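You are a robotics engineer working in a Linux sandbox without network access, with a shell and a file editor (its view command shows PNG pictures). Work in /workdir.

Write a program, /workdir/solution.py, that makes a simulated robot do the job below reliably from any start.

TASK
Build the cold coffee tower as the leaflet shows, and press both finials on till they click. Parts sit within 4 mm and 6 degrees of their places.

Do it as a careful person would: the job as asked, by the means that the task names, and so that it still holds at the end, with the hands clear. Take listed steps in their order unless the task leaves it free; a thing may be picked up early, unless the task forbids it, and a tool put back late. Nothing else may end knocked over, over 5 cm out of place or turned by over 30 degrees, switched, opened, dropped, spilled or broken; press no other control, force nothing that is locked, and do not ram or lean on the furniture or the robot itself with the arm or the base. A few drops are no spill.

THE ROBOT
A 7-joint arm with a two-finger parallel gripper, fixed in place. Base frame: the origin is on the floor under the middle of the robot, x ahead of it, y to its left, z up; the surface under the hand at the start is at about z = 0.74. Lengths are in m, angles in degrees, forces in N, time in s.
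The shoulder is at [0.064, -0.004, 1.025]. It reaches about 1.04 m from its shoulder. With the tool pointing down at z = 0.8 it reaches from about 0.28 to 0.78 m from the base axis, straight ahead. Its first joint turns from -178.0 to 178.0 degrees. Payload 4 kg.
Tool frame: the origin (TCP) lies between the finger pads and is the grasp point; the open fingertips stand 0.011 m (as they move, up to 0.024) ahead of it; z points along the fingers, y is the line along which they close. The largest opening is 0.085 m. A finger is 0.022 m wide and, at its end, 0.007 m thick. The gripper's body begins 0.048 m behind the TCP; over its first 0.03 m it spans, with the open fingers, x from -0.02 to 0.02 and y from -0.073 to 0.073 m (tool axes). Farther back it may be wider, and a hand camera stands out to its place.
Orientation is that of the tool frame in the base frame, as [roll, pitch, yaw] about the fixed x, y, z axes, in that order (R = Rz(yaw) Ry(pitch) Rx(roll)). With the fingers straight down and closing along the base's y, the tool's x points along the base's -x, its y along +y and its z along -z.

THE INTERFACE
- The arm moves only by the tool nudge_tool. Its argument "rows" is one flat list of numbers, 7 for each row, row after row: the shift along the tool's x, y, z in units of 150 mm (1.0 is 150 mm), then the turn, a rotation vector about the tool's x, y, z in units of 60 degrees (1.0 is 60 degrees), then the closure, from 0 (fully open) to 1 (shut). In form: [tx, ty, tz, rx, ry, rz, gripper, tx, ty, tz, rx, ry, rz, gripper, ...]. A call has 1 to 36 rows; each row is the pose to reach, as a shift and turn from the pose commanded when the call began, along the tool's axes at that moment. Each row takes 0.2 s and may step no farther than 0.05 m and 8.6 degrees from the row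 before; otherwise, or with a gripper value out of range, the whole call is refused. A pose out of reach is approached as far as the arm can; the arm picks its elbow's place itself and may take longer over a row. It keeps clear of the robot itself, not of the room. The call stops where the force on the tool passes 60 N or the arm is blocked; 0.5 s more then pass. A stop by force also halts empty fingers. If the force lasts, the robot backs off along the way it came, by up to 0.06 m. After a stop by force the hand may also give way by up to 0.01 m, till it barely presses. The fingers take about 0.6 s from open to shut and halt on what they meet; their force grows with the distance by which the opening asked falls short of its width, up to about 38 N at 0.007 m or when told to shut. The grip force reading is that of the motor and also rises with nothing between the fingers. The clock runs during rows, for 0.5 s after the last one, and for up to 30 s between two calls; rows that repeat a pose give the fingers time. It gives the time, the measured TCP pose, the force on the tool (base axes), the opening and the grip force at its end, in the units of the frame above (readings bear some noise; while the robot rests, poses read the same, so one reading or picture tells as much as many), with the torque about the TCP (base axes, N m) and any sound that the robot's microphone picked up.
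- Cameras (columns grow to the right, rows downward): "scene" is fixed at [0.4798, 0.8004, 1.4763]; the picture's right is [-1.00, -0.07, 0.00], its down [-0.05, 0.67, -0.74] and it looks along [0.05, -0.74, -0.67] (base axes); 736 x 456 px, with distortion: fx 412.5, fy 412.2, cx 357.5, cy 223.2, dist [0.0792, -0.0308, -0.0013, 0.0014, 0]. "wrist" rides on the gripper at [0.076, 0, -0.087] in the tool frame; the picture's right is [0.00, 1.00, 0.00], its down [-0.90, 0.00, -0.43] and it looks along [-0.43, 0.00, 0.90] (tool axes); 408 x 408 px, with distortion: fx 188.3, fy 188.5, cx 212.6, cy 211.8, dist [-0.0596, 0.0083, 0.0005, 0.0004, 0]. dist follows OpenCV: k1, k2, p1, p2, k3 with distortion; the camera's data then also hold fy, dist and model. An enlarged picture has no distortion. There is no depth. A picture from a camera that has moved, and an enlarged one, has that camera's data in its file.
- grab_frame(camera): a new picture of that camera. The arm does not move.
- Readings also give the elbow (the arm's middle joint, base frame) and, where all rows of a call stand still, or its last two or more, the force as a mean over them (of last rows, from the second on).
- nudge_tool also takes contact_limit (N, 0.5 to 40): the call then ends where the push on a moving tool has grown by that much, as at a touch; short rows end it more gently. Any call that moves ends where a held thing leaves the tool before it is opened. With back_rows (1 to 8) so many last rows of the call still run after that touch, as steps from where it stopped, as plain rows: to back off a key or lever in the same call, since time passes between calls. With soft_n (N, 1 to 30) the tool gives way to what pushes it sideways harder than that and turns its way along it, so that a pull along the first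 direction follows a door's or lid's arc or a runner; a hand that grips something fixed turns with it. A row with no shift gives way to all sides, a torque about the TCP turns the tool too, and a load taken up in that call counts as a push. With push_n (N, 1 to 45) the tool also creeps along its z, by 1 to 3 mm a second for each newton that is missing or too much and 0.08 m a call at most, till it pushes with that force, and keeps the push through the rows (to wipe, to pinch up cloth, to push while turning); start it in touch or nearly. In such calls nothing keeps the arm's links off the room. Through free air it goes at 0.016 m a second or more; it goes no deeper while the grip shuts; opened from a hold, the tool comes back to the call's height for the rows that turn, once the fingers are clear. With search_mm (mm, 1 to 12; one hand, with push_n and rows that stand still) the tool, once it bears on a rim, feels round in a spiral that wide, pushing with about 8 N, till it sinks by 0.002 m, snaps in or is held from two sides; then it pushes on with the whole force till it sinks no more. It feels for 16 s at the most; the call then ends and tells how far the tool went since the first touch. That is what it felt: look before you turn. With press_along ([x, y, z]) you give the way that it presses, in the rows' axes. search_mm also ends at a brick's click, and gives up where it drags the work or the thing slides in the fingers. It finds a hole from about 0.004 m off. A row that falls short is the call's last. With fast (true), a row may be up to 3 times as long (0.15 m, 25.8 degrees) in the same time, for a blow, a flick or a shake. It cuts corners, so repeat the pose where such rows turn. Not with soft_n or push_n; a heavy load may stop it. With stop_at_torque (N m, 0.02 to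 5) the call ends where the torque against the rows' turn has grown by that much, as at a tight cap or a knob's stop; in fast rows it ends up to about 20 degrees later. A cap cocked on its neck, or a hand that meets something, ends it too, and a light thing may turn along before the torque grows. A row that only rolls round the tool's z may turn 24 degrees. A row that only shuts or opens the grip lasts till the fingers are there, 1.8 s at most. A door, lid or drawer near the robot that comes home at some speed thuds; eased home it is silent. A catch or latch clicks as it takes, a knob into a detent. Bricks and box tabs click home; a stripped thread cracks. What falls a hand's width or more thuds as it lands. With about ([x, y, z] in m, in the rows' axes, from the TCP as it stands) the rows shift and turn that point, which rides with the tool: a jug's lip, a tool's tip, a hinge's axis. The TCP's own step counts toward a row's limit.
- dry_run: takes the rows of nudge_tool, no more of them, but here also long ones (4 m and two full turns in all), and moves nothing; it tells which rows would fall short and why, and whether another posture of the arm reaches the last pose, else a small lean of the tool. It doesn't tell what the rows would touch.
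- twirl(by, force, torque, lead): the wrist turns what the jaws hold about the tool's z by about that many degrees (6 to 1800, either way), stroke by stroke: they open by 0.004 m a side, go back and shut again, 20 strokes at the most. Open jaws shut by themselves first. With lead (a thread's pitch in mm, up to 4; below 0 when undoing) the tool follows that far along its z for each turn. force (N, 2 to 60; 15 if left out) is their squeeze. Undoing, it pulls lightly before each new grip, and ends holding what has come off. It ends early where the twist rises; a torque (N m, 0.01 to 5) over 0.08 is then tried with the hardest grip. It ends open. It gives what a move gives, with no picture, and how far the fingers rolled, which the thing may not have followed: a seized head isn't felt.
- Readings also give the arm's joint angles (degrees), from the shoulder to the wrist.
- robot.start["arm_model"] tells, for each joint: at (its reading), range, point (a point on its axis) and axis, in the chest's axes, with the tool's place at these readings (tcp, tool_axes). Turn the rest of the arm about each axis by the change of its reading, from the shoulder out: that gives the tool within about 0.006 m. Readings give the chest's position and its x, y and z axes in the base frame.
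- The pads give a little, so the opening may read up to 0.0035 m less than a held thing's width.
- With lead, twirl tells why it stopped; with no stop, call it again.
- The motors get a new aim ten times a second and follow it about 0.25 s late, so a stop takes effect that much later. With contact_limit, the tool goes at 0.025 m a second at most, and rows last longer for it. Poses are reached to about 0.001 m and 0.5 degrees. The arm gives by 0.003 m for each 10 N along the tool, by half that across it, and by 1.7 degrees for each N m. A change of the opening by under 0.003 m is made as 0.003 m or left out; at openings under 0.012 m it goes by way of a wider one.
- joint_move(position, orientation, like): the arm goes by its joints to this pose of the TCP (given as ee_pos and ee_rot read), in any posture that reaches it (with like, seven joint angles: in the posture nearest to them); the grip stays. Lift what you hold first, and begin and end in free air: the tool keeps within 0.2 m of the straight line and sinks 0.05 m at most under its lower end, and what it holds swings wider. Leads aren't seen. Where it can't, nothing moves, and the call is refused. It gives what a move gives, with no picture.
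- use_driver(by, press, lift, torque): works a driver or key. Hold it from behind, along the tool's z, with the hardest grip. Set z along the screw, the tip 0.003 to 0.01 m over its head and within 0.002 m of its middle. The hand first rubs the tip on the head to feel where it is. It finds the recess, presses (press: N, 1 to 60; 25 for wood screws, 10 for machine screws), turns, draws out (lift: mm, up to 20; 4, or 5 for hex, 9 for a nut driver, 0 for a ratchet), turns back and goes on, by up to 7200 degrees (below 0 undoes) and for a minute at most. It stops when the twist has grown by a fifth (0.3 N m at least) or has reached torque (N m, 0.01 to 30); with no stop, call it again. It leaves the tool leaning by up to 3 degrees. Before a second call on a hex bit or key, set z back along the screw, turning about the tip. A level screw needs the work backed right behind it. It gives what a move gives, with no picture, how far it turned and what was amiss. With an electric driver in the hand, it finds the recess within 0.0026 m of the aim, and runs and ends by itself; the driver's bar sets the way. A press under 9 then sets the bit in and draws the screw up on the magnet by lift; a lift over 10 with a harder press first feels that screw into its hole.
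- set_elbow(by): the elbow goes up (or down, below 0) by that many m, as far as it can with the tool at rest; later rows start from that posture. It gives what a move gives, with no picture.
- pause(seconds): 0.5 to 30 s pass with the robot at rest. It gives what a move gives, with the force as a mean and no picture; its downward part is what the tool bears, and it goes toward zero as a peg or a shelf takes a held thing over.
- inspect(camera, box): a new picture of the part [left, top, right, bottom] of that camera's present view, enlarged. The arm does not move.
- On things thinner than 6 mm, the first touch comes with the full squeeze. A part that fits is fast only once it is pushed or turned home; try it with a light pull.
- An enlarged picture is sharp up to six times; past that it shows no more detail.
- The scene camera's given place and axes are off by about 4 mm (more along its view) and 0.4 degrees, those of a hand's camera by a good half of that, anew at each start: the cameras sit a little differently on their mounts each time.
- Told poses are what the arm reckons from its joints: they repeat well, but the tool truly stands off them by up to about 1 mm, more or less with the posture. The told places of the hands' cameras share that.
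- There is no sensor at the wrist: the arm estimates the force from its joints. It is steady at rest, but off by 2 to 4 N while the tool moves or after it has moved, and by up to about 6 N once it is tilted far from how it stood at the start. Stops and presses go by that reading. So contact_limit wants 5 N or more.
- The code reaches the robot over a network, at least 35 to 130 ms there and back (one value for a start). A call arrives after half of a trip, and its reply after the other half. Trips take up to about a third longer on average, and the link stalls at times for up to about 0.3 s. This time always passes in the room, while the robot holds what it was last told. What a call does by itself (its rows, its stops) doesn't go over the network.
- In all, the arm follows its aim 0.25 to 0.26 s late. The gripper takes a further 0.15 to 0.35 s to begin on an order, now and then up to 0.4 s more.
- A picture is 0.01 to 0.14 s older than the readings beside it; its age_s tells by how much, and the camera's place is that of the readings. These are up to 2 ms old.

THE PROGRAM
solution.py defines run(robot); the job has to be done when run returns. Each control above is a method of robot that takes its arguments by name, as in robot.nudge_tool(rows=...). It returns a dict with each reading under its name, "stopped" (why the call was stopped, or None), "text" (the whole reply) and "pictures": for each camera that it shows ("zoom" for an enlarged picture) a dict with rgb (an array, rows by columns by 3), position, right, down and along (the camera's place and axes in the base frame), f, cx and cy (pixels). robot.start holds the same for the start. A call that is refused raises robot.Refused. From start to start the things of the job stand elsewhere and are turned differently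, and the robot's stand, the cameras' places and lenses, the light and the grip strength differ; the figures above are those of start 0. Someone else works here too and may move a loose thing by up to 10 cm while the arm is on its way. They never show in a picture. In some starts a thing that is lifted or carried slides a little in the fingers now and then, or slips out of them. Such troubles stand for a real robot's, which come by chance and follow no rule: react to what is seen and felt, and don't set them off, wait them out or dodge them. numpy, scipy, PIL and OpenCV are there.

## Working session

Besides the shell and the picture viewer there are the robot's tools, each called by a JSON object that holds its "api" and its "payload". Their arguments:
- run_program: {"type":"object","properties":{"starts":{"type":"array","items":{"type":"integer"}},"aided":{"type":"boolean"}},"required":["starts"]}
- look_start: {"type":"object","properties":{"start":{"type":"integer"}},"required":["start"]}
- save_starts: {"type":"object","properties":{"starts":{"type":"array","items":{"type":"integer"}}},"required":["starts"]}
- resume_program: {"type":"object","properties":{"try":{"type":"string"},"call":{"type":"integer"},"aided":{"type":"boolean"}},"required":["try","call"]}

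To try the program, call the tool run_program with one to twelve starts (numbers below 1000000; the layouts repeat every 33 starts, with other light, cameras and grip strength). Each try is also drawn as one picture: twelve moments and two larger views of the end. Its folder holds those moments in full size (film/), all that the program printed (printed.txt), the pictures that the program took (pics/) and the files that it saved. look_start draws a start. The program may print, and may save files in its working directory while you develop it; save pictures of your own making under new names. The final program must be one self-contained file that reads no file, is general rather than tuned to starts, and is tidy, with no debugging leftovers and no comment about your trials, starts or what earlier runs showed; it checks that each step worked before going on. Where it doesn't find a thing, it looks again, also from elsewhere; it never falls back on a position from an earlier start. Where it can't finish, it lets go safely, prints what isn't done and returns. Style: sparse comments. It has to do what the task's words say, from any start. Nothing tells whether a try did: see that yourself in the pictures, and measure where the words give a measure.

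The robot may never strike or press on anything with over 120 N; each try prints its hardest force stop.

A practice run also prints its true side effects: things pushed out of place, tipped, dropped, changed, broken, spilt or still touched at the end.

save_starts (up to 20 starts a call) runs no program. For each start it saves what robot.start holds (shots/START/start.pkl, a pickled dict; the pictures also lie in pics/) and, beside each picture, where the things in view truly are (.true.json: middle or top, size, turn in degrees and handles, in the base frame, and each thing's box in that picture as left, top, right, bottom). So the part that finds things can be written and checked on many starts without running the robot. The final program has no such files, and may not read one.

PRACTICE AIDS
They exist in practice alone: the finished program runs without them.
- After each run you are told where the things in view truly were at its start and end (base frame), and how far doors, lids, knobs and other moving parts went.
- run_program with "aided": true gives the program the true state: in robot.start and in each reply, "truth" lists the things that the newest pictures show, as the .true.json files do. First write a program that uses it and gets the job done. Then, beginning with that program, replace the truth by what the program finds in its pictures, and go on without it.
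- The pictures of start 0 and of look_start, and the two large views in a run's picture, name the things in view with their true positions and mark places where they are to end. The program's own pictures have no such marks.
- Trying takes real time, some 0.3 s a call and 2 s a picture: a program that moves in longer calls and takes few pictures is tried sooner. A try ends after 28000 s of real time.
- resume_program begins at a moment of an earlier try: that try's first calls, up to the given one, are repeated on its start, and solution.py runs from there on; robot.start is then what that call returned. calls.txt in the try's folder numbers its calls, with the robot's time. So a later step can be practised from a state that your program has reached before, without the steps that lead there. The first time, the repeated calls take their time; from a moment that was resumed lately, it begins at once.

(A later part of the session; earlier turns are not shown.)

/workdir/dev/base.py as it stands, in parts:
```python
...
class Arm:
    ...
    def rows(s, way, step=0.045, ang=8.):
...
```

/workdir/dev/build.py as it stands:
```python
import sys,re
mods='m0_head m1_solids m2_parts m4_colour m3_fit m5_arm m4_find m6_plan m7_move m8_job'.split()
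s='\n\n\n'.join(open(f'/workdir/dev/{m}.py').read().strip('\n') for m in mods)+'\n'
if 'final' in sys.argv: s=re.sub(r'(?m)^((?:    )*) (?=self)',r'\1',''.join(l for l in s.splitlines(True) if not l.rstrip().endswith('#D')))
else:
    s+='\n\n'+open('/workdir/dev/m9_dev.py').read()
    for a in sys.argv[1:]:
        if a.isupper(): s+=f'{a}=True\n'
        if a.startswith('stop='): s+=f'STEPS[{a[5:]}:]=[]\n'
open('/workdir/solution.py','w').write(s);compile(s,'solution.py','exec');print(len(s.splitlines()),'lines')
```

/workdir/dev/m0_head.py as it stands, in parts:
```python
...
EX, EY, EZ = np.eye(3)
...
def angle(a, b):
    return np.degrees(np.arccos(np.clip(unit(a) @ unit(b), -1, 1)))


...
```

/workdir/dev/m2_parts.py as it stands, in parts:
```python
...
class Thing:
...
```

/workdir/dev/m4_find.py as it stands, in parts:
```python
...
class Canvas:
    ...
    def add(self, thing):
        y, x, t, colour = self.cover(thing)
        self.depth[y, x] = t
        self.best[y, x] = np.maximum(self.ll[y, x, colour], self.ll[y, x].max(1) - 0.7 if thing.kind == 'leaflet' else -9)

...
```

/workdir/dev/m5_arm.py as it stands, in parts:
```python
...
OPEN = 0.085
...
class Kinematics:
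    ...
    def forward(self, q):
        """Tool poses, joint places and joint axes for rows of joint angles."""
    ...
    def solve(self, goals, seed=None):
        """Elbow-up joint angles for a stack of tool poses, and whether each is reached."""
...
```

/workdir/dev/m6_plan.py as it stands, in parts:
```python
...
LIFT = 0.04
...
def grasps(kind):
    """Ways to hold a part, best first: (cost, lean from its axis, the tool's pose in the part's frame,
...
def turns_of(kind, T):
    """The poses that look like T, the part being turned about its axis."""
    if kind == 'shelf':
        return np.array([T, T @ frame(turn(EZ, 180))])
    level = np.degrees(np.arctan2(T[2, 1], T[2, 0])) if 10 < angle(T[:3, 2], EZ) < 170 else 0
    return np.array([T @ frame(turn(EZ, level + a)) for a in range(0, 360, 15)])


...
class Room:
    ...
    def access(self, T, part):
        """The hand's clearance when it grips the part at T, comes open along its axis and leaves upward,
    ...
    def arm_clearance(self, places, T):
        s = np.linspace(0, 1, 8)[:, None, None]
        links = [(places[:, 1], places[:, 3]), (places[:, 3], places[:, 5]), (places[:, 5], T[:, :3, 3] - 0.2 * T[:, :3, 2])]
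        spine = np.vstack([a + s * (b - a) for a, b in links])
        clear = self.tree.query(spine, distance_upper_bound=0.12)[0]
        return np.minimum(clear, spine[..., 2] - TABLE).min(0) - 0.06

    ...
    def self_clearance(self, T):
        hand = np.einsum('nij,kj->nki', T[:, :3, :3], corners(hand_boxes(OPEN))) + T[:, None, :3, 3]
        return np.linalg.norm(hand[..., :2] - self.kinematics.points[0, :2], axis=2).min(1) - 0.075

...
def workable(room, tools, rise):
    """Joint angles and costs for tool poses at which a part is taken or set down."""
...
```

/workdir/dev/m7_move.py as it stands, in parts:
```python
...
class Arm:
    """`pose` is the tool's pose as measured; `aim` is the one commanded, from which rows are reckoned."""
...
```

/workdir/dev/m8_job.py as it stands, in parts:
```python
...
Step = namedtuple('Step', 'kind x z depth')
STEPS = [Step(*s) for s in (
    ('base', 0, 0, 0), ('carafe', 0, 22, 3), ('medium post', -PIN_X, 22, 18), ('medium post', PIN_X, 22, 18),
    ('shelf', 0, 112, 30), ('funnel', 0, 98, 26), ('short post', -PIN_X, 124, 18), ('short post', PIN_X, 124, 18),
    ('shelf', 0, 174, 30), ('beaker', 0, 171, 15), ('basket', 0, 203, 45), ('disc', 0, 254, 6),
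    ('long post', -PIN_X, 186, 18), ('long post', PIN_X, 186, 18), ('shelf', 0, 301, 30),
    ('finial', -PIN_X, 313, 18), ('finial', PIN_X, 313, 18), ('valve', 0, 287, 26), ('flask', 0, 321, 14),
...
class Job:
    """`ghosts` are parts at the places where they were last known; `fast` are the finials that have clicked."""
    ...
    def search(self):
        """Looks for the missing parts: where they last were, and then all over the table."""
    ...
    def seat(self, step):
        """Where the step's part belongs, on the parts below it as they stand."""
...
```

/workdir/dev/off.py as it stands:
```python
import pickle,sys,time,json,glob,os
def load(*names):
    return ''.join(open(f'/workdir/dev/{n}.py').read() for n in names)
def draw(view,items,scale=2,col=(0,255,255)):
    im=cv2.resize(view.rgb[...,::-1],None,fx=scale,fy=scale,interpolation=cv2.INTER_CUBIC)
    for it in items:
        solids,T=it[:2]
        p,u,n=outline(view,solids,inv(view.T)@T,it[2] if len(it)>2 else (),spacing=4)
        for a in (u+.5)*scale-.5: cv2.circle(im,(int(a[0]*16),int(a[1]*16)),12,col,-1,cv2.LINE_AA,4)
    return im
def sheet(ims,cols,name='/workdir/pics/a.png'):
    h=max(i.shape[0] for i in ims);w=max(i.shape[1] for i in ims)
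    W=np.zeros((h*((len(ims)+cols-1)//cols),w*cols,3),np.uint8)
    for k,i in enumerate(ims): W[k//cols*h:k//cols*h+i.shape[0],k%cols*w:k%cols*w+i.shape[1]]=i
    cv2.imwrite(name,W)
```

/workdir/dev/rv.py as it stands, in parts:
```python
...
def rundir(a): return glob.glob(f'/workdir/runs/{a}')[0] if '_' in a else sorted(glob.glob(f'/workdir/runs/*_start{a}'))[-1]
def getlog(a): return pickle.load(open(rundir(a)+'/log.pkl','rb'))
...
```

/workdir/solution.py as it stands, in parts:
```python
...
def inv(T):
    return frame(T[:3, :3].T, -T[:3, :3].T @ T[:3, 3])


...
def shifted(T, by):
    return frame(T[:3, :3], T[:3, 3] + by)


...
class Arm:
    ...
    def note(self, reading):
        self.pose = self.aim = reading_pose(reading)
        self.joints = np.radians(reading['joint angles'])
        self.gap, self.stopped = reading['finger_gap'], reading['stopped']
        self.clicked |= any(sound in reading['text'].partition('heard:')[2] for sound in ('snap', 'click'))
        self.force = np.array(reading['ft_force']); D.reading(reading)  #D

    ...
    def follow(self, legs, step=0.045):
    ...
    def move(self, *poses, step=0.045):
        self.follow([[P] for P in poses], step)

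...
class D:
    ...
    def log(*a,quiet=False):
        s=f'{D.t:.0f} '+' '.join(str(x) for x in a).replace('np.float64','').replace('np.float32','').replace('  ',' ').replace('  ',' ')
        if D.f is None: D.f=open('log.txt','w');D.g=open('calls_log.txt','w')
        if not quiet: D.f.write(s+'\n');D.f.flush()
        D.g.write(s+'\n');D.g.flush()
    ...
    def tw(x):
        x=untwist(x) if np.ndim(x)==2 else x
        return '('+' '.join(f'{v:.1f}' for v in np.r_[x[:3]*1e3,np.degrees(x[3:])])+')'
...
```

View /workdir/runs/016_start6/film.png

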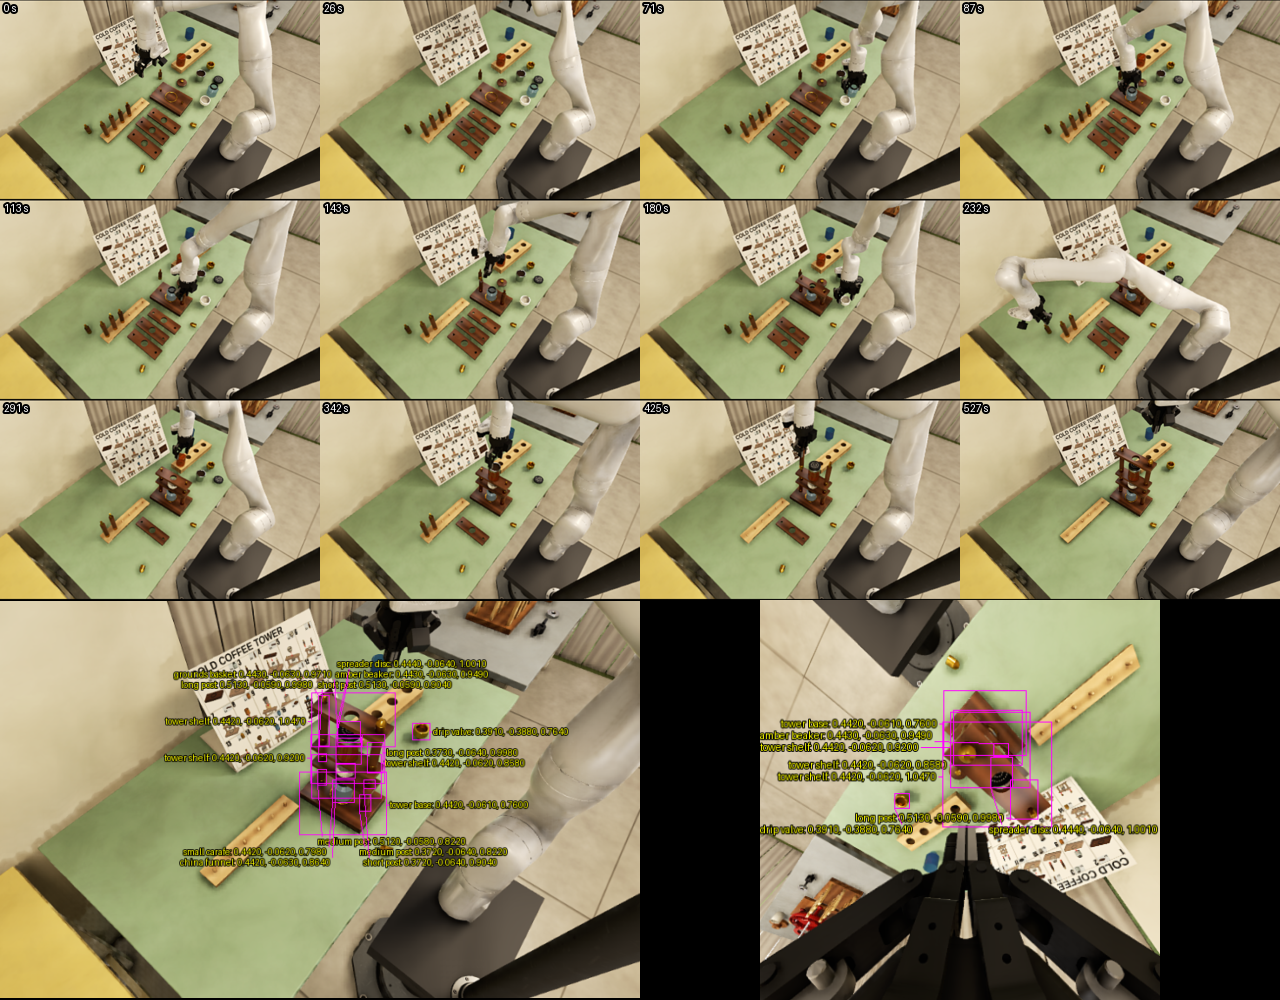

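```bash
cd /workdir; export OMP_NUM_THREADS=1 OPENBLAS_NUM_THREADS=1; cat > dev/st.py <<'E'
exec(open('/workdir/dev/rv.py').read())
np.set_printoptions(suppress=True,linewidth=200,precision=3)
def getjob(run,step):
    L=getlog(run);s=L['states'][step]
    job=Job.__new__(Job);arm=Arm.__new__(Arm);job.arm=arm;arm.kinematics=Kinematics.__new__(Kinematics);arm.kinematics.__dict__.update(s['kin'])
    arm.joints=np.radians([0,10,0,90,0,80,0.]);arm.pose=arm.aim=arm.kinematics.forward(arm.joints[None])[0][0];arm.gap=arm.opening=OPEN;arm.lens=s['lens']
    job.error,job.tint,job.table=s['error'],s['tint'],s['table'];job.held=None;job.studied=[]
    job.tower={Step(*k):Thing(k[0],T) for k,T in s['tower']};job.loose=[Thing(*t) for t in s['loose']];job.ghosts=[];job.fast={Step(*k) for k in s['fast']}
    return job
E
cat > /tmp/a.py <<'E'
exec(open('/workdir/dev/st.py').read())
job=getjob('016_start6',16)
p=[t for t in job.loose if t.kind=='finial'][0];print(p.T)
room=job.room(p);step=STEPS[16]
sides=turns_of('finial',p.T);seen=set()
for cost,lean,G,ends in grasps('finial'):
    if lean in seen: continue
    seen.add(lean)
    tools=sides@G
    q,ok=room.kinematics.solve(tools);T,pl,_=room.kinematics.forward(q)
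    qq,c=workable(room,tools,LIFT);qb,b=workable(room,turns_of('finial',job.seat(step))@G,.043)
    for i in (0,12):
        print(lean,i,round(cost,1),'tilt',round(angle(tools[i][:3,2],-EZ)),ok[i],np.degrees(q[i]).round(),'arm',room.arm_clearance(pl,T)[i].round(3),'self',room.self_clearance(T)[i].round(3),c[i].round(1),'acc',round(room.access(tools[i],p)[0],4),'place',b.min().round(1))
E
python3 /tmp/a.py
```

```text
[[-0.255 -0.027  0.967  0.244]
 [ 0.967 -0.006  0.255 -0.005]
 [-0.001  1.     0.027  0.751]
 [ 0.     0.     0.     1.   ]]
0 0 0.5 tilt 88 True [  9.  85.   1.  77.   6. 106.   3.] arm -0.052 self 0.118 inf acc -0.0911 place 0.0
0 12 0.5 tilt 88 True [  14.   85.    8.   77.    1.  106. -171.] arm -0.052 self 0.118 inf acc -0.052 place 0.0
12 0 0.5 tilt 76 True [ 9. 76.  1. 86.  5. 95.  2.] arm -0.005 self 0.115 inf acc -0.0691 place 0.0
12 12 0.5 tilt 100 False [  14.   94.    8.   69.    2.  113. -171.] arm -0.107 self 0.114 inf acc -0.0781 place 0.0
-12 0 0.5 tilt 100 False [ 10.  94.   3.  69.   5. 113.   4.] arm -0.107 self 0.114 inf acc -0.1179 place 0.0
-12 12 0.5 tilt 76 True [  14.   76.    9.   86.    1.   94. -171.] arm -0.005 self 0.115 inf acc -0.0308 place 0.0
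24 0 0.6 tilt 64 True [ 9. 67.  1. 95.  5. 83.  2.] arm 0.023 self 0.114 0.7 acc -0.044 place 0.0
24 12 0.6 tilt 112 False [  14.  104.    9.   59.    3.  113. -170.] arm -0.174 self 0.106 inf acc -0.1148 place 0.0
-24 0 0.6 tilt 112 False [ 13. 104.   7.  59.   4. 113.   9.] arm -0.174 self 0.107 inf acc -0.1423 place 0.0
-24 12 0.6 tilt 64 True [  14.   67.    9.   95.    0.   82. -171.] arm 0.023 self 0.114 inf acc -0.008 place 0.0
35 0 0.8 tilt 53 True [  8.  58.   1. 106.   5.  69.   3.] arm 0.017 self 0.1 0.9 acc -0.0195 place 0.0
35 12 0.8 tilt 123 False [  14.  113.   10.   50.    4.  113. -168.] arm -0.235 self 0.088 inf acc -0.1477 place 0.0
-35 0 0.8 tilt 123 False [ 14. 113.  10.  50.   4. 113.  12.] arm -0.235 self 0.088 inf acc -0.1673 place 0.0
-35 12 0.8 tilt 53 True [  14.   58.    8.  106.    0.   69. -171.] arm 0.017 self 0.1 inf acc -0.0044 place 0.0
45 0 1.0 tilt 43 True [  8.  51.   1. 112.   5.  60.   3.] arm 0.014 self 0.112 0.9 acc -0.0041 place 0.0
45 12 1.0 tilt 133 False [  11.  122.   24.   12.   17.  113. -140.] arm -0.239 self 0.264 inf acc -0.172 place 0.0
-45 0 1.0 tilt 133 False [ 11. 122.  24.  12.  17. 113.  39.] arm -0.239 self 0.263 inf acc -0.1839 place 0.0
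-45 12 1.0 tilt 43 True [  13.   52.    8.  112.    0.   60. -171.] arm 0.014 self 0.112 inf acc -0.0041 place 0.0
55 0 1.3 tilt 33 True [  7.  44.   1. 121.   5.  48.   3.] arm 0.006 self 0.109 inf acc -0.0039 place 0.1
55 12 1.3 tilt 143 False [  11.  122.   38.   12.   29.  113. -117.] arm -0.212 self 0.336 inf acc -0.1915 place 0.1
-55 0 1.3 tilt 143 False [ 11. 122.  38.  12.  29. 113.  63.] arm -0.212 self 0.336 inf acc -0.1952 place 0.1
-55 12 1.3 tilt 33 True [  11.   44.    7.  121.    1.   48. -171.] arm 0.006 self 0.092 inf acc -0.0039 place 0.1
66 0 1.7 tilt 22 True [  6.  38.   1. 131.   6.  34.   4.] arm 0.006 self 0.102 inf acc -0.003 place 0.2
66 12 1.7 tilt 154 False [ 21. 122.  51.  12.  44. 113. -89.] arm -0.205 self 0.414 inf acc -0.206 place 0.2
-66 0 1.7 tilt 154 False [ 21. 122.  51.  12.  44. 113.  91.] arm -0.205 self 0.403 inf acc -0.206 place 0.2
-66 12 1.7 tilt 22 True [   9.   38.    5.  131.    2.   33. -171.] arm 0.006 self 0.067 inf acc -0.003 place 0.2
78 0 2.1 tilt 10 False [  4.  32.   2. 141.   5.  16.   7.] arm 0.004 self 0.092 inf acc -0.0015 place 0.4
78 12 2.1 tilt 166 False [ 46. 122.  50.  38.  37. 113. -77.] arm -0.243 self 0.341 inf acc -0.2131 place 0.4
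-78 0 2.1 tilt 166 False [ 46. 122.  50.  38.  37. 113. 103.] arm -0.243 self 0.309 inf acc -0.2131 place 0.4
-78 12 2.1 tilt 10 False [   5.   32.    2.  141.    3.   16. -171.] arm 0.004 self 0.056 inf acc -0.0015 place 0.4
90 0 2.7 tilt 2 False [ -2.  28.  -1. 141.   1.  10.  15.] arm -0.009 self 0.125 inf acc 0.0 place 0.6
90 12 2.7 tilt 178 False [ 45. 122.  25.  41.  33. 113. -97.] arm -0.286 self 0.229 inf acc -0.2107 place 0.6
-90 0 2.7 tilt 178 False [ 45. 122.  24.  41.  33. 113.  82.] arm -0.288 self 0.198 inf acc -0.2107 place 0.6
-90 12 2.7 tilt 2 False [  -2.   28.   -1.  141.    1.   10. -165.] arm -0.009 self 0.088 inf acc 0.0 place 0.6
102 0 3.3 tilt 14 False [-67.  26. -64. 141. -82.  10. 110.] arm -0.018 self 0.144 inf acc -0.0021 place 1.2
102 12 3.3 tilt 170 False [-111.  122.  -20.   79.  -20.  113.   25.] arm -0.272 self 0.039 inf acc -0.2135 place 1.2
-102 0 3.3 tilt 170 False [-113.  122.  -20.   79.  -19.  113. -156.] arm -0.272 self 0.034 inf acc -0.2135 place 0.9
-102 12 3.3 tilt 14 False [-67.  26. -64. 141. -83.  10. -68.] arm -0.018 self 0.124 inf acc -0.0021 place 0.9
115 0 4.1 tilt 27 False [ -80.   -7.  -36.  141. -103.   26.  159.] arm 0.225 self 0.148 inf acc -0.0036 place 2.5
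115 12 4.1 tilt 157 False [-121.  122.  -12.   84.  -21.  107.   23.] arm -0.272 self 0.001 inf acc -0.2082 place 2.5
-115 0 4.1 tilt 157 False [-121.  122.  -12.   84.  -21.  107. -157.] arm -0.272 self 0.001 inf acc -0.2082 place 1.5
-115 12 4.1 tilt 27 False [ -80.   -7.  -36.  141. -103.   27.  -22.] arm 0.225 self 0.147 inf acc -0.0036 place 1.5
130 0 5.2 tilt 42 False [-124.   33.  -14.  141.  -97.   26. -131.] arm 0.178 self 0.139 inf acc -0.0044 place 4.9
130 12 5.2 tilt 142 False [-131.  122.   -5.   91.  -22.   95.   20.] arm -0.258 self -0.033 inf acc -0.1939 place 4.9
-130 0 5.2 tilt 142 False [-130.  122.   -5.   91.  -22.   96. -159.] arm -0.259 self -0.031 inf acc -0.1886 place 3.5
-130 12 5.2 tilt 42 False [-123.   33.  -14.  141.  -97.   26.   49.] arm 0.177 self 0.153 inf acc -0.0044 place 3.5
145 0 6.3 tilt 57 False [-135.   80.   -3.  141. -119.   28.  -78.] arm -0.026 self 0.007 inf acc -0.0038 place inf
145 12 6.3 tilt 127 False [-142.  122.   -4.  102.  -19.   77.   15.] arm -0.224 self -0.044 inf acc -0.1728 place inf
-145 0 6.3 tilt 127 False [-141.  122.   -3.  102.  -20.   77. -164.] arm -0.224 self -0.053 inf acc -0.1556 place inf
-145 12 6.3 tilt 57 False [-135.   80.   -3.  141. -120.   27.  102.] arm -0.026 self 0.006 inf acc -0.0263 place inf
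160 0 7.5 tilt 72 False [-159.  101.  -14.  141.  -46.   10. -148.] arm -0.028 self -0.034 inf acc -0.0213 place inf
160 12 7.5 tilt 112 True [-149.  120.   -4.  115.  -17.   57.   11.] arm -0.167 self -0.061 inf acc -0.1398 place inf
-160 0 7.5 tilt 112 True [-148.  120.   -4.  115.  -19.   58. -167.] arm -0.167 self -0.069 inf acc -0.1118 place inf
-160 12 7.5 tilt 72 False [-159.  101.  -15.  141.  -46.   10.   32.] arm -0.028 self -0.034 inf acc -0.0589 place inf
180 0 9.5 tilt 92 True [-152.  105.   -4.  131.  -20.   36. -168.] arm -0.058 self -0.068 inf acc -0.0585 place inf
180 12 9.5 tilt 92 True [-154.  105.   -5.  131.  -18.   36.   10.] arm -0.058 self -0.069 inf acc -0.0977 place inf
```

```bash
cd /workdir; grep -n -B12 "TROUBLE the hand met" runs/016_start9/calls_log.txt | cut -c1-220; echo; grep -n -B12 "TROUBLE the fingers missed" runs/016_start15/calls_log.txt | cut -c1-220; echo;  grep -B8 "TROUBLE stopped in row 11" runs/016_start9/calls_log.txt | cut -c1-220; sed -n 1,60p dev/m4_find.py
```

```text
691-668  relocate flask s0.33 [ 0.2 0.2 -1.1] 0.6deg v101
692-668  presence flask s0.35 g3.2 n18025 v101
693-670  call 1 rows {} err (0.1 -0.5 -0.3 -0.2 -0.1 -0.3) F [ 0.4 -1.5 -0.7] gap 0.0715 q [ -14. 72. 47. 31. -52. 97. -136.] [ 0.682 -0.215 0.828]
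694-672  text: the forearm leant on something, up to 19 N
695-672  call 10 rows {'contact_limit': 8} err (-0.9 -0.2 -5.1 0.3 -0.3 -0.1) F [ 1. -1.2 -0.1] gap 0.0715 q [ -12. 72. 46. 36. -51. 92. -134.] [ 0.68 -0.209 0.8 ]
696-673  text: the forearm leant on something, up to 19 N
697-673  call 1 rows {} err (-0.9 -0.2 -5.1 0.4 -0.3 -0.1) F [ 0.9 -1.2 -0.2] gap 0.0715 q [ -12. 72. 46. 36. -51. 92. -134.] [ 0.68 -0.209 0.8 ]
698-675  text: the forearm leant on something, up to 19 N
699-675  call 9 rows {} err (0.6 -0.1 5.4 -0.4 0.3 -0.1) F [-0.4 -2.3 -0.7] gap 0.0715 q [ -19. 72. 45. 16. -51. 106. -143.] [ 0.685 -0.225 0.879]
700-677  text: out of reach, approached as far as the arm can: row 1
701-677  elbow [ -21. 71. 33. 16. -40. 105. -145.]
702-678  call 1 rows {} err (-0.4 0.2 0.4 0.2 0.0 0.3) F [-0.1 0.5 -0.4] gap 0.0715 q [ -20. 71. 33. 16. -40. 105. -145.] [ 0.686 -0.226 0.884]
703:678 TROUBLE the hand met something at the flask

577-583  relocate valve s0.44 [ 0.8 -0.7 -0. ] 0.0deg v84 true(-0.1 -0.1 0.0) tilt 0/0
578-583  presence valve s0.45 g2.8 n297 v84 true(-0.1 -0.1 0.0) tilt 0/0
579-585  call 4 rows {} err (-0.2 -0.6 -0.4 0.1 -0.2 0.0) F [ 0.7 -0.4 -1.2] gap 0.0597 q [-48. 48. 20. 77. -17. 58. 108.] [ 0.352 -0.489 0.83 ]
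580-585  view 85
581-585  relocate valve s0.36 [ 0.3 0.1 -0. ] 0.0deg v85 true(-0.5 -0.2 0.0) tilt 0/0
582-585  presence valve s0.44 g1.9 n19598 v85 true(-0.5 -0.2 0.0) tilt 0/0
583-586  call 1 rows {} err (-0.2 0.5 -0.8 0.0 -0.2 0.0) F [ 0.3 -0.7 -1.2] gap 0.0597 q [-48. 48. 20. 77. -17. 58. 108.] [ 0.353 -0.489 0.829]
584-589  call 10 rows {'contact_limit': 8} err (0.3 0.3 -0.4 0.0 -0.2 0.1) F [ 0.5 -0.7 0.5] gap 0.0597 q [-49. 50. 19. 78. -18. 54. 108.] [ 0.353 -0.489 0.795]
585-590  call 1 rows {} err (0.4 0.2 -0.5 0.0 -0.2 0.1) F [ 0.5 -0.8 0.6] gap 0.0 q [-49. 50. 19. 78. -18. 54. 108.] [ 0.353 -0.489 0.795]
586-590  gap 0.0 (0.4 0.2 -0.5 0.0 -0.2 0.1)
587-592  call 1 rows {} err (0.1 0.1 -0.3 0.0 -0.1 0.1) F [ 0.5 -0.8 0.6] gap 0.06 q [-49. 50. 19. 78. -18. 54. 108.] [ 0.353 -0.489 0.795]
588-594  call 9 rows {} err (-0.5 0.3 0.2 0.0 0.0 0.0) F [ 0.3 -0.5 -2. ] gap 0.06 q [-48. 44. 21. 74. -16. 65. 107.] [ 0.351 -0.489 0.885]
589:594 TROUBLE the fingers missed the valve

730  presence lid s0.42 g3.6 n18586 v111
731  call 1 rows {} err (-0.7 -0.0 -0.0 0.0 -0.1 0.2) F [-0.7 -2.9 -1.9] gap 0.0317 q [-39. 41. 17. 96. -16. 46. -63.] [ 0.374 -0.378 0.813]
734  call 10 rows {'contact_limit': 8} err (0.3 -0.3 -0.2 0.0 -0.1 0.2) F [ 0.1 -0.9 0.2] gap 0.0317 q [-40. 44. 16. 97. -17. 42. -62.] [ 0.374 -0.379 0.78 ]
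735  call 1 rows {} err (0.3 -0.3 -0.3 -0.1 -0.1 -0.3) F [-0.2 -1.3 0.9] gap 0.0176 q [-40. 44. 16. 97. -17. 42. -61.] [ 0.374 -0.379 0.78 ]
735  gap 0.0176 (0.3 -0.3 -0.3 -0.1 -0.1 -0.3)
737  call 6 rows {} err (-0.3 -0.3 -0.1 -0.1 -0.1 -0.3) F [-0.5 -1.1 -0.7] gap 0.0176 q [-39. 40. 18. 95. -16. 47. -62.] [ 0.374 -0.378 0.82 ]
740  text: heard: thud | stopped in row 11: the held thing left the tool; the commanded pose is now the measured one
740  call 26 rows {} err (311.6 51.6 178.8 -0.1 0.5 13.8) F [-0.2 -1.3 -0.2] gap 0.0 q [-27. 12. 18. 97. -3. 72. -73.] [ 0.349 -0.258 1.027]
740 TROUBLE stopped in row 11: the held thing left the tool; the commanded pose is now the measured one
# ---------------------------------------------------------------- finding things

CELL = 5 * MM
CORNER = np.array([0.1, -0.8])
CELLS = (180, 320)
ROOM = [GREEN, PINE, WHITE, BLACK, GROUNDS, STEEL, PAPER]
RESTS = {'funnel': (0, 55, 90, 180), 'valve': (0, 52, 90, 180), 'beaker': (0, 47, 90, 180),
         'flask': (0, 56, 90, 180), 'lid': (0, 143), 'disc': (0,), 'basket': (0, 85), 'carafe': (0, 90, 180),
         'finial': (0, 90), 'leaflet': (60,), **{f'{size} post': (0, 90) for size in ('short', 'medium', 'long')}}
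SHOULDER = {'funnel': 26 * MM, 'valve': 26 * MM, 'beaker': 15 * MM, 'flask': 14 * MM}


def cast(solids, T, eye, rays):
    """Distances and colours where rays from eye meet solids that stand at T."""
    eye, rays = carry(inv(T), eye), rays @ T[:3, :3]
    t, colour = (np.array(a) for a in zip(*[s.trace(eye, rays) for s in solids]))
    return t.min(0), colour[t.argmin(0), np.arange(len(rays))]


def hand_solids(gap):
    return [Board((b[1] - b[0]) / MM, BLACK, at=np.r_[b[:, :2].mean(0), b[0, 2]] / MM)
            for b in hand_boxes(gap)[:9]]


def hand_screens(view):
    load = [(view.held.solids, view.tool @ view.held.T)] if view.held else []
    return [(hand_solids(view.gap), view.tool)] + load


class Canvas:
    """A view at half size, with the distance and the likelihood of what explains each pixel so far."""

    def __init__(self, view, table, things=()):
        self.view, self.eye = view, view.T[:3, 3]
        self.ll = view.likelihoods()
        self.shape = self.ll.shape[:2]
        u = np.indices(self.shape)[::-1].transpose(1, 2, 0) * 2 + 0.5
        self.rays = unit(np.dstack([(u - view.c) / view.f, np.ones(self.shape)]) @ view.T[:3, :3].T)
        self.P = np.array([[view.f, 0, view.c[0] - 0.5], [0, view.f, view.c[1] - 0.5], [0, 0, 2]]) @ inv(view.T)[:3]
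        self.depth = (self.eye[2] - TABLE + 0.004) / np.maximum(-self.rays[..., 2], 1e-3)
        i = np.rint((self.eye[:2] + self.rays[..., :2] * self.depth[..., None] - CORNER) / CELL).astype(int)
        on_table = table[i[..., 0].clip(0, CELLS[0] - 1), i[..., 1].clip(0, CELLS[1] - 1)]
        room = np.maximum(self.ll[..., ROOM].max(2), self.ll.max(2) - 2.5)
        self.best = np.where(on_table, self.ll[..., GREEN], room)
        hand = np.min([cast(*s, self.eye, self.rays.reshape(-1, 3))[0] for s in hand_screens(view)], 0)
        self.depth[ndimage.binary_dilation(np.isfinite(hand).reshape(self.shape), iterations=2)] = 0
        for thing in things:
            self.add(thing)

    def pixels(self, points):
        h = points @ self.P[:, :3].T + self.P[:, 3]
        return h[..., :2] / np.maximum(h[..., 2:], 1e-3)

    def cover(self, thing):
        """The pixels in which the thing would show: rows, columns, distances and colours."""
        u = self.pixels(thing.points)
        low, high = (np.clip(a, 0, self.shape[::-1]).astype(int) for a in (u.min(0) - 2, u.max(0) + 4))
        y, x = np.mgrid[low[1]:high[1], low[0]:high[0]].reshape(2, -1)
        t, colour = cast(thing.solids, thing.T, self.eye, self.rays[y, x]) if len(y) else (y, y)
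        front = t <= self.depth[y, x]
```

```bash
cd /workdir; grep -h "text:" runs/01[56]*/calls_log.txt | cut -d' ' -f3- | sed 's/[0-9.]\+/N/g' | sort | uniq -c | sort -rn | cut -c1-220; grep -l leant runs/01[56]*/calls_log.txt; sed -n 672,692p runs/016_start9/calls_log.txt | cut -c1-200;  sed -n 722,745p runs/016_start9/calls_log.txt | cut -c1-200
```

```text
   2151 text: joints allow a turn about the tool's z of: [N, -N]
    159 text: out of reach, approached as far as the arm can: row N
     41 text: mean force: [-N, -N, N] | joints allow a turn about the tool's z of: [N, -N]
     35 text: mean force: [N, N, N] | joints allow a turn about the tool's z of: [N, -N]
     30 text: mean force: [N, N, -N] | joints allow a turn about the tool's z of: [N, -N]
     29 text: mean force: [-N, N, N] | joints allow a turn about the tool's z of: [N, -N]
     29 text: mean force: [-N, -N, -N] | joints allow a turn about the tool's z of: [N, -N]
     27 text: mean force: [-N, N, -N] | joints allow a turn about the tool's z of: [N, -N]
     23 text: mean force: [N, -N, -N] | joints allow a turn about the tool's z of: [N, -N]
     19 text: stopped in row N: the force on the tool changed by as much as was asked; the commanded pose now lies on the row's line, as far along as the tool got
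     17 text: mean force: [N, -N, N] | joints allow a turn about the tool's z of: [N, -N]
     15 text: heard: snap
      7 text: joints allow a turn about the tool's z of: [N, -N] | stopped in row N: the force on the tool changed by as much as was asked; the commanded pose now lies on the row's line, as far along as the tool got
      6 text: joints allow a turn about the tool's z of: [N, -N] | heard: snap
      5 text: stopped in row N: the held thing left the tool; the commanded pose is now the measured one
      4 text: joints allow a turn about the tool's z of: [N, -N] | stopped in row N: the held thing left the tool; the commanded pose is now the measured one
      3 text: the forearm leant on something, up to N N
      2 text: joints allow a turn about the tool's z of: [N, -N] | heard: thud | stopped in row N: the held thing left the tool; the commanded pose is now the measured one
      2 text: heard: thud | stopped in row N: the held thing left the tool; the commanded pose is now the measured one
runs/016_start9/calls_log.txt
648  call 5 rows {} err (0.1 -0.1 -0.6 -0.0 -0.0 -0.1) F [ 0.3 -2. -0.3] gap 0.0596 q [ 3. 13. 5. 69. -0. 98. 122.] [ 0.468 -0.008 1.173]
648  view 97
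648  tower (-0.0 -0.2 -1.4 -0.1) [ 0.3 -0.8] valv0.38/368 shel0.55/210 disc0.52/19 bask0.41/22
648  presence valve s0.36 g3.4 n8414 v97 true(0.2 0.1 -1.0) tilt 0/0
648 STEP 18 flask real 1280 cpu 80
648  seek ['flask'] [ 0.654 -0.204 0.773] 0.07725454951624611
653  call 19 rows {} err (-0.1 0.3 0.1 -0.0 0.1 0.1) F [-0.4 -0.8 0.1] gap 0.0596 q [-19. 43. 21. 63. -24. 76. 85.] [ 0.611 -0.248 0.953]
653  view 98
656  call 13 rows {} err (0.1 0.3 -0.0 -0.1 -0.1 -0.1) F [ 2. -0.6 1.1] gap 0.0596 q [-43. 39. 15. 97. -60. 62. 84.] [ 0.526 -0.267 0.898]
656  view 99
656  found flask [ 0.654 -0.205 0.772] 58 0.26 3.37 0.23 16142
656  take flask c2.5 lean -55 [-4. 6. 74.] q [ -23. 69. -1. 35. -9. 84. -148.]
664  call 17 rows {} err (-0.4 -0.8 0.2 0.1 0.1 -0.0) F [ 1.3 -1.6 0.4] gap 0.0715 q [-22. 61. 34. 46. -50. 95. -55.] [ 0.644 -0.226 0.886]
667  call 13 rows {} err (0.3 0.1 -0.3 -0.0 -0.1 -0.1) F [ 0.1 -1.8 0.1] gap 0.0715 q [ -19. 71. 44. 16. -50. 106. -143.] [ 0.686 -0.226 0.884]
667  view 100
667  relocate flask s0.26 [-0.4 -0.4 -0.1] 0.5deg v100
667  presence flask s0.27 g3.5 n764 v100
668  call 4 rows {} err (0.7 0.1 0.1 0.0 -0.1 0.1) F [ 0.4 -0.6 0.5] gap 0.0715 q [ -13. 71. 47. 33. -52. 96. -136.] [ 0.68 -0.215 0.831]
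668  view 101
668  relocate flask s0.33 [ 0.2 0.2 -1.1] 0.6deg v101
668  presence flask s0.35 g3.2 n18025 v101
700  view 106
700  relocate flask s0.27 [-0.7 -0.3 -0.1] 0.8deg v106
700  presence flask s0.27 g3.5 n764 v106
702  call 4 rows {} err (-0.4 0.2 -0.3 -0.2 -0.1 0.1) F [-0.1 -1.1 0. ] gap 0.0715 q [ -18. 68. 24. 33. -31. 91. -141.] [ 0.681 -0.215 0.831]
702  view 107
702  relocate flask s0.31 [ 0.1 -0.1 -1.1] 0.9deg v107
702  presence flask s0.34 g3.2 n17954 v107
703  call 1 rows {} err (-0.2 0.4 -0.2 0.1 -0.2 -0.3) F [ 0.7 -2.4 -0.5] gap 0.0715 q [ -18. 69. 24. 31. -31. 92. -142.] [ 0.682 -0.214 0.828]
706  call 10 rows {'contact_limit': 8} err (-0.4 -1.0 0.0 0.1 -0.2 -0.3) F [-0.9 -1.4 0. ] gap 0.0715 q [ -17. 70. 24. 36. -31. 87. -140.] [ 0.68 -0.208 0.795]
707  call 1 rows {} err (-0.6 -0.6 -0.2 -0.0 -0.2 -0.3) F [-0.7 -1.2 -0.5] gap 0.0583 q [ -17. 70. 24. 36. -31. 87. -140.] [ 0.68 -0.208 0.795]
707  gap 0.0583 (-0.6 -0.6 -0.2 -0.0 -0.2 -0.3)
709  call 6 rows {} err (-0.1 -0.2 -0.9 0.2 0.3 -0.1) F [-0.2 -1.4 -1.6] gap 0.0572 q [ -17. 68. 24. 32. -30. 93. -142.] [ 0.679 -0.208 0.836]
711  text: out of reach, approached as far as the arm can: row 1
711  elbow [ -18. 68. 23. 32. -29. 92. -142.]
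715  call 19 rows {} err (0.5 0.2 1.1 0.4 -0.1 0.1) F [ 1.7 0.2 -0.7] gap 0.0572 q [-39. 9. 2. 98. -54. 90. -70.] [ 0.466 -0.017 1.173]
715  put c0.4 q [-42. 11. -2. 102. -53. 85. -65.]
715  view 108
715  grip s0.29 (0.4 -0.1 1.9 -0.1 -0.8 0.1) free s0.29 (0.4 -0.1 2.0 -0.1 -0.9 0.1) v108
715  tower (1.2 0.2 -1.2 -0.3) [-0.4 -0.3] valv0.47/148 shel0.54/114 disc0.00/0 bask0.00/0 fini0.18/38
717  call 4 rows {} err (-0.5 0.2 0.7 0.1 -0.1 0.2) F [ 1.1 -1. 0.4] gap 0.0572 q [-38. 10. 2. 100. -53. 88. -68.] [ 0.466 -0.018 1.156]
720  call 10 rows {'contact_limit': 8} err (-0.6 0.5 -0.3 0.2 -0.1 0.0) F [1.8 0.5 0.8] gap 0.0572 q [-38. 11. 2. 102. -54. 85. -65.] [ 0.465 -0.018 1.135]
720  inserted [-0.4 0.4 -1.4] [1.8 0.5 0.8] None
721  call 1 rows {} err (0.2 0.6 0.2 0.2 -0.1 0.0) F [ 1.1 0.3 -0.6] gap 0.0719 q [-38. 11. 2. 102. -54. 85. -64.] [ 0.465 -0.018 1.134]
722  call 5 rows {} err (-0.2 0.4 -0.1 0.1 0.0 -0.0) F [0.5 0.3 0.7] gap 0.0715 q [-41. 10. 4. 99. -52. 90. -65.] [ 0.453 -0.039 1.152]
```

```bash
cd /workdir; ls runs/016_start9 | head -20; sed -n 360,364p runs/016_start9/calls.txt | cut -c1-700; grep -h "elbow" runs/016_start9/calls_log.txt | wc -l;  grep -h -B2 " elbow" runs/016_start9/calls_log.txt | grep -v text | cut -c1-170 | head -50
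```

```text
calls.txt
calls_log.txt
film
film.png
log.pkl
log.txt
pics
printed.txt
solution.py
360 637.9 s inspect
361 640.1 s nudge_tool
362 643.4 s nudge_tool
363 644.6 s nudge_tool
364 646.1 s nudge_tool
14
1  call 4 rows {} err (0.4 0.3 -0.6 -0.1 -0.1 -0.0) F [-0.3 -0.9 -0.6] gap 0.0851 q [ 0. 26. -39. 78. 16. 81. 141.] [0.479 0.196 1.051]
3  elbow [ 7. 24. -28. 78. 11. 80. 145.]
--
17  view 6
18  elbow [-55. 36. 23. 58. -22. 87. 78.]
--
22  view 7
24  elbow [-30. 49. 36. 35. -26. 91. -20.]
--
26  view 8
27  elbow [-10. 29. 25. 70. -10. 73. -24.]
--
149  call 6 rows {} err (0.5 -0.3 -0.0 -0.1 -0.0 0.1) F [-0.5 -0.3 -2.8] gap 0.0561 q [ 36. 52. -21. 76. 20. 56. 33.] [0.45 0.424 0.802]
150  elbow [ 40. 51. -15. 76. 14. 55. 37.]
--
262  call 6 rows {} err (-0.5 0.3 -0.2 -0.1 -0.0 0.3) F [-1.2 -1.9 -0.6] gap 0.0561 q [ 13. 34. -33. 122. 34. 33. 97.] [0.343 0.214 0.802]
264  elbow [ 35. 30. -3. 123. 3. 28. 128.]
--
340  call 6 rows {} err (-0.0 0.1 -0.2 0.3 -0.1 -0.1) F [-0.6 -1. -1. ] gap 0.0548 q [-42. 51. 34. 70. -28. 67. 86.] [ 0.372 -0.502 0.849]
342  elbow [-49. 49. 19. 70. -16. 63. 78.]
--
428  call 6 rows {} err (-0.1 0.2 -0.1 -0.0 0.0 -0.4) F [-0.9 -0.9 -0.9] gap 0.0216 q [ 29. 52. -24. 56. 19. 75. 99.] [0.546 0.388 0.898]
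429  elbow [ 32. 51. -16. 57. 13. 74. 103.]
--
526  view 83
528  elbow [ 46. 42. -17. 74. 11. 77. 72.]
--
592  call 6 rows {} err (-0.4 0.2 -0.8 0.1 -0.1 -0.2) F [-0.9 -1. -1.9] gap 0.022 q [-10. 60. -22. 63. -5. 65. 106.] [0.649 0.12 0.808]
593  elbow [ -7. 58. -16. 63. -11. 65. 109.]
--
675  call 9 rows {} err (0.6 -0.1 5.4 -0.4 0.3 -0.1) F [-0.4 -2.3 -0.7] gap 0.0715 q [ -19. 72. 45. 16. -51. 106. -143.] [ 0.685 -0.225 0.879]
677  elbow [ -21. 71. 33. 16. -40. 105. -145.]
--
678  seek ['flask'] [ 0.654 -0.205 0.76 ] 0.16
679  elbow [ -20. 71. 33. 16. -40. 105. -145.]
--
681  view 102
682  elbow [ -17. 44. 20. 46. -21. 90. -104.]
--
709  call 6 rows {} err (-0.1 -0.2 -0.9 0.2 0.3 -0.1) F [-0.2 -1.4 -1.6] gap 0.0572 q [ -17. 68. 24. 32. -30. 93. -142.] [ 0.679 -0.208 0.836]
711  elbow [ -18. 68. 23. 32. -29. 92. -142.]
```

```bash
cd /workdir; export OMP_NUM_THREADS=1 OPENBLAS_NUM_THREADS=1; cat > /tmp/b.py <<'E'
exec(open('/workdir/dev/st.py').read())
import re
data=[]
for run in ('016_start9','016_start12','016_start30','016_start17'):
    job=getjob(run,1);K=job.arm.kinematics;prev=None
    for l in open(rundir(run)+'/calls_log.txt'):
        m=re.search(r'call (\d+) rows.* q \[(.*?)\]',l);e=re.search(r'elbow \[(.*?)\]',l)
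        if e: prev=np.radians(np.array(e[1].split(),float))
        if m:
            q=np.radians(np.array(m[2].split(),float))
            if prev is not None and 3<int(m[1])<36: data.append((K,int(m[1]),prev,q))
            prev=q
print(len(data))
def emul(K,q0,q1,W,joint=True,n=12):
    a,b=K.forward(np.array([q0,q1]))[0]
    if joint:
        p=K.solve(np.array([a,b]))[0]
        p[:,6]+=np.round((np.array([q0[6],q1[6]])-p[:,6])/2/np.pi)*2*np.pi
        poses=K.forward(p[0]+(p[1]-p[0])*np.linspace(0,1,n+1)[1:,None])[0]
    q=q0.copy()
    for P in poses:
        for _ in range(2):
            T,pl,ax=K.forward(q[None]);T=T[0]
            e=np.r_[P[:3,3]-T[:3,3],Rotation.from_matrix(P[:3,:3]@T[:3,:3].T).as_rotvec()]
            J=np.c_[np.cross(ax[0],T[:3,3]-pl[0]),ax[0]].T
            q=q+W*(J.T@np.linalg.solve((J*W)@J.T+1e-5*np.eye(6),e))
    return q
sel=[d for d in data if abs(d[2]-d[3]).max()>.3][::2]
print(len(sel))
for W in ([1]*7,[1,1,1,1,1,1,.3],[1,1,1,1,3,3,3],[1,1,.5,1,1,1,1]):
    W=np.array(W,float)
    R=np.array([np.degrees([d[2][2],d[3][2],emul(d[0],d[2],d[3],W)[2],d[1]]) for d in sel])
    print(W,'actual change sd',(R[:,1]-R[:,0]).std().round(1),'resid',(R[:,1]-R[:,2]).std().round(1),np.percentile(abs(R[:,1]-R[:,2]),[50,75,90,97]).round(1),'corr resid/start',np.corrcoef(R[:,1]-R[:,2],R[:,0])[0,1].round(2))
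    if W.sum()==7: print(R[::8,:3].round().astype(int).tolist())
E
python3 /tmp/b.py
```

```text
927
147
[1. 1. 1. 1. 1. 1. 1.] actual change sd 13.4 resid 3.0 [1.  1.7 3.4 8.4] corr resid/start -0.06
[[-28, -15, -15], [-14, 8, 7], [3, 21, 23], [-21, -12, -12], [15, 34, 36], [-4, -18, -17], [-12, -12, -14], [2, 16, 17], [12, 11, 12], [-6, 8, 17], [4, 14, 17], [-9, 15, 16], [-11, -9, -10], [24, 4, 4], [2, 39, 44], [-7, -15, -13], [38, 34, 35], [-4, -6, -8], [-35, -19, -21]]
[1.  1.  1.  1.  1.  1.  0.3] actual change sd 13.4 resid 19.9 [11.6 19.8 31.1 40.3] corr resid/start 0.12
[1. 1. 1. 1. 3. 3. 3.] actual change sd 13.4 resid 8.0 [ 4.2  9.1 13.  19.1] corr resid/start -0.13
[1.  1.  0.5 1.  1.  1.  1. ] actual change sd 13.4 resid 4.5 [3.3 5.2 7.6 8.4] corr resid/start -0.19
```

```bash
cd /workdir
python3 dev/build.py; cat >> solution.py <<'E'

def run(robot):
    np.set_printoptions(suppress=True,linewidth=200,precision=1)
    arm=Arm(robot);K=arm.kinematics
    def show(tag,P): print(tag,round(D.t,1),np.degrees(arm.joints).round(),D.tw(inv(P)@arm.pose),[l for l in D.last['text'].split('\n')[11:] if 'allow' not in l])
    def jm(P,q):
        try: arm.note(robot.joint_move(position=P[:3,3].tolist(),orientation=Rotation.from_matrix(P[:3,:3]).as_euler('xyz',degrees=True).tolist(),like=np.degrees(q).tolist()))
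        except robot.Refused as e: print('refused',e)
        print('   want',np.degrees(q).round());show('jm',P)
    show('start',arm.pose)
    arm.move(shifted(arm.pose,EZ*.08))
    P=arm.pose;jm(P,K.solve(P[None])[0][0])
    for qd in ([-23,50,-1,45,-9,84,-148],[20,10,0,100,0,70,120]):
        q=np.radians(qd);P=K.forward(q[None])[0][0]
        rows=K.forward(arm.q+(q-arm.q)*np.linspace(0,1,30)[1:,None])[0]
        arm.follow([rows]);show('rows',P)
        jm(P,q)
        jm(P,q)
        arm.move(shifted(P,EZ*.02));show('rows',shifted(P,EZ*.02))
    q=np.radians([-30,20,30,80,-20,80,0]);jm(K.forward(q[None])[0][0],q)
    P=arm.pose;q=K.solve(P[None])[0][0];q=K.solve(P[None],(q+arm.joints)/2)[0][0];jm(P,q)
E
```

```text
1941 lines
```

{"api": "run_program", "payload": {"starts": [9], "aided": true}}

```text
start 9: the program ran to its end; ended at 47 s after 17 calls; force stops 0; side effects: none; picture: runs/017_start9/film.png
truly, at the start (base frame, m): tower base middle [0.468, -0.009, 0.76], turned -90.0 degrees; medium post middle [0.547, 0.339, 0.812], turned -88.0 degrees; medium post middle [0.549, 0.289, 0.812], turned -88.0 degrees; tower shelf middle [0.326, 0.005, 0.746], turned 68.0 degrees; short post middle [0.318, 0.036, 0.792], turned -167.0 degrees; short post middle [0.316, 0.296, 0.78], turned -132.0 degrees; tower shelf middle [0.342, 0.215, 0.746], turned -11.0 degrees; long post middle [0.544, 0.438, 0.824], turned -88.0 degrees; long post middle [0.546, 0.389, 0.824], turned -88.0 degrees; tower shelf middle [0.45, 0.424, 0.746], turned -86.0 degrees; small carafe middle [0.597, -0.08, 0.776], turned -180.0 degrees; china funnel middle [0.386, -0.295, 0.766], turned 6.0 degrees; amber beaker middle [0.333, -0.034, 0.79],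 turned 57.0 degrees; grounds basket middle [0.371, -0.502, 0.768], turned 11.0 degrees; spreader disc middle [0.25, -0.168, 0.748], turned -131.0 degrees; drip valve middle [0.417, -0.219, 0.764], turned 155.0 degrees
truly, at the end (base frame, m): tower base middle [0.468, -0.009, 0.76], turned -90.0 degrees; medium post middle [0.547, 0.339, 0.812], turned -88.0 degrees; medium post middle [0.549, 0.289, 0.812], turned -88.0 degrees; tower shelf middle [0.326, 0.005, 0.746], turned 68.0 degrees; short post middle [0.318, 0.036, 0.792], turned -167.0 degrees; short post middle [0.316, 0.296, 0.78], turned -132.0 degrees; tower shelf middle [0.342, 0.215, 0.746], turned -11.0 degrees; long post middle [0.544, 0.438, 0.824], turned -88.0 degrees; long post middle [0.546, 0.389, 0.824], turned -88.0 degrees; tower shelf middle [0.45, 0.424, 0.746], turned -86.0 degrees; small carafe middle [0.597, -0.08, 0.776], turned -180.0 degrees; china funnel middle [0.386, -0.295, 0.766], turned 6.0 degrees; amber beaker middle [0.333, -0.034, 0.79], turned 57.0 degrees; grounds basket middle [0.371, -0.502, 0.768], turned 11.0 degrees; spreader disc middle [0.25, -0.168, 0.748], turned -131.0 degrees; drip valve middle [0.417, -0.219, 0.764], turned 155.0 degrees
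start 0.0 [  0.  28. -38.  85.  18.  72. 139.] (0.0 0.0 0.0 0.0 0.0 0.0) []
   want [ 25.  21.  -0.  75.  -0.  84. 155.]
jm 3.7 [ 24.  21.  -2.  75.   0.  84. 155.] (0.2 0.0 -0.5 0.0 0.3 -0.1) []
rows 16.6 [  -4.   57.   60.   46.  -56.   97. -129.] (-0.0 -0.2 -0.5 -0.2 -0.2 -0.1) ['chest axes: [[1.0, 0.0, 0.0], [0.0, 1.0, 0.0], [0.0, 0.0, 1.0]]']
   want [ -23.   50.   -1.   45.   -9.   84. -148.]
jm 20.0 [ -22.   50.    1.   45.  -10.   84. -148.] (0.2 0.4 -0.6 0.2 0.2 0.1) []
   want [ -23.   50.   -1.   45.   -9.   84. -148.]
jm 20.8 [ -22.   50.    1.   45.  -10.   84. -148.] (0.3 0.3 -0.2 0.2 0.3 0.1) []
rows 21.7 [ -22.   50.    1.   42.  -11.   88. -148.] (-0.3 -0.2 -0.2 -0.2 -0.1 0.1) ['chest axes: [[1.0, 0.0, 0.0], [0.0, 1.0, 0.0], [0.0, 0.0, 1.0]]']
rows 32.8 [-34.  30. -82.  98.  31.  79.  86.] (-0.0 0.5 -0.4 -0.1 0.0 0.1) ['chest axes: [[1.0, 0.0, 0.0], [0.0, 1.0, 0.0], [0.0, 0.0, 1.0]]']
   want [ 20.  10.   0. 100.   0.  70. 120.]
jm 37.1 [ 18.  10.  -2. 100.   1.  70. 119.] (-0.0 -0.2 -0.0 0.2 -0.2 0.0) []
   want [ 20.  10.   0. 100.   0.  70. 120.]
jm 37.8 [ 18.  10.  -2. 100.   1.  70. 119.] (0.0 -0.2 0.3 0.3 -0.1 0.0) []
rows 38.8 [ 18.   9.  -2.  97.   0.  74. 120.] (-0.0 -0.0 -0.7 -0.3 -0.1 0.0) ['chest axes: [[1.0, 0.0, 0.0], [0.0, 1.0, 0.0], [0.0, 0.0, 1.0]]']
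   want [-30.  20.  30.  80. -20.  80.   0.]
jm 45.5 [-29.  20.  32.  80. -21.  80.   1.] (0.2 0.4 -0.4 -0.0 0.1 -0.3) []
   want [-40.  19.  16.  80. -15.  78.  -4.]
jm 46.9 [-39.  19.  16.  80. -15.  78.  -4.] (0.3 0.2 0.1 0.0 0.1 -0.0) []
```

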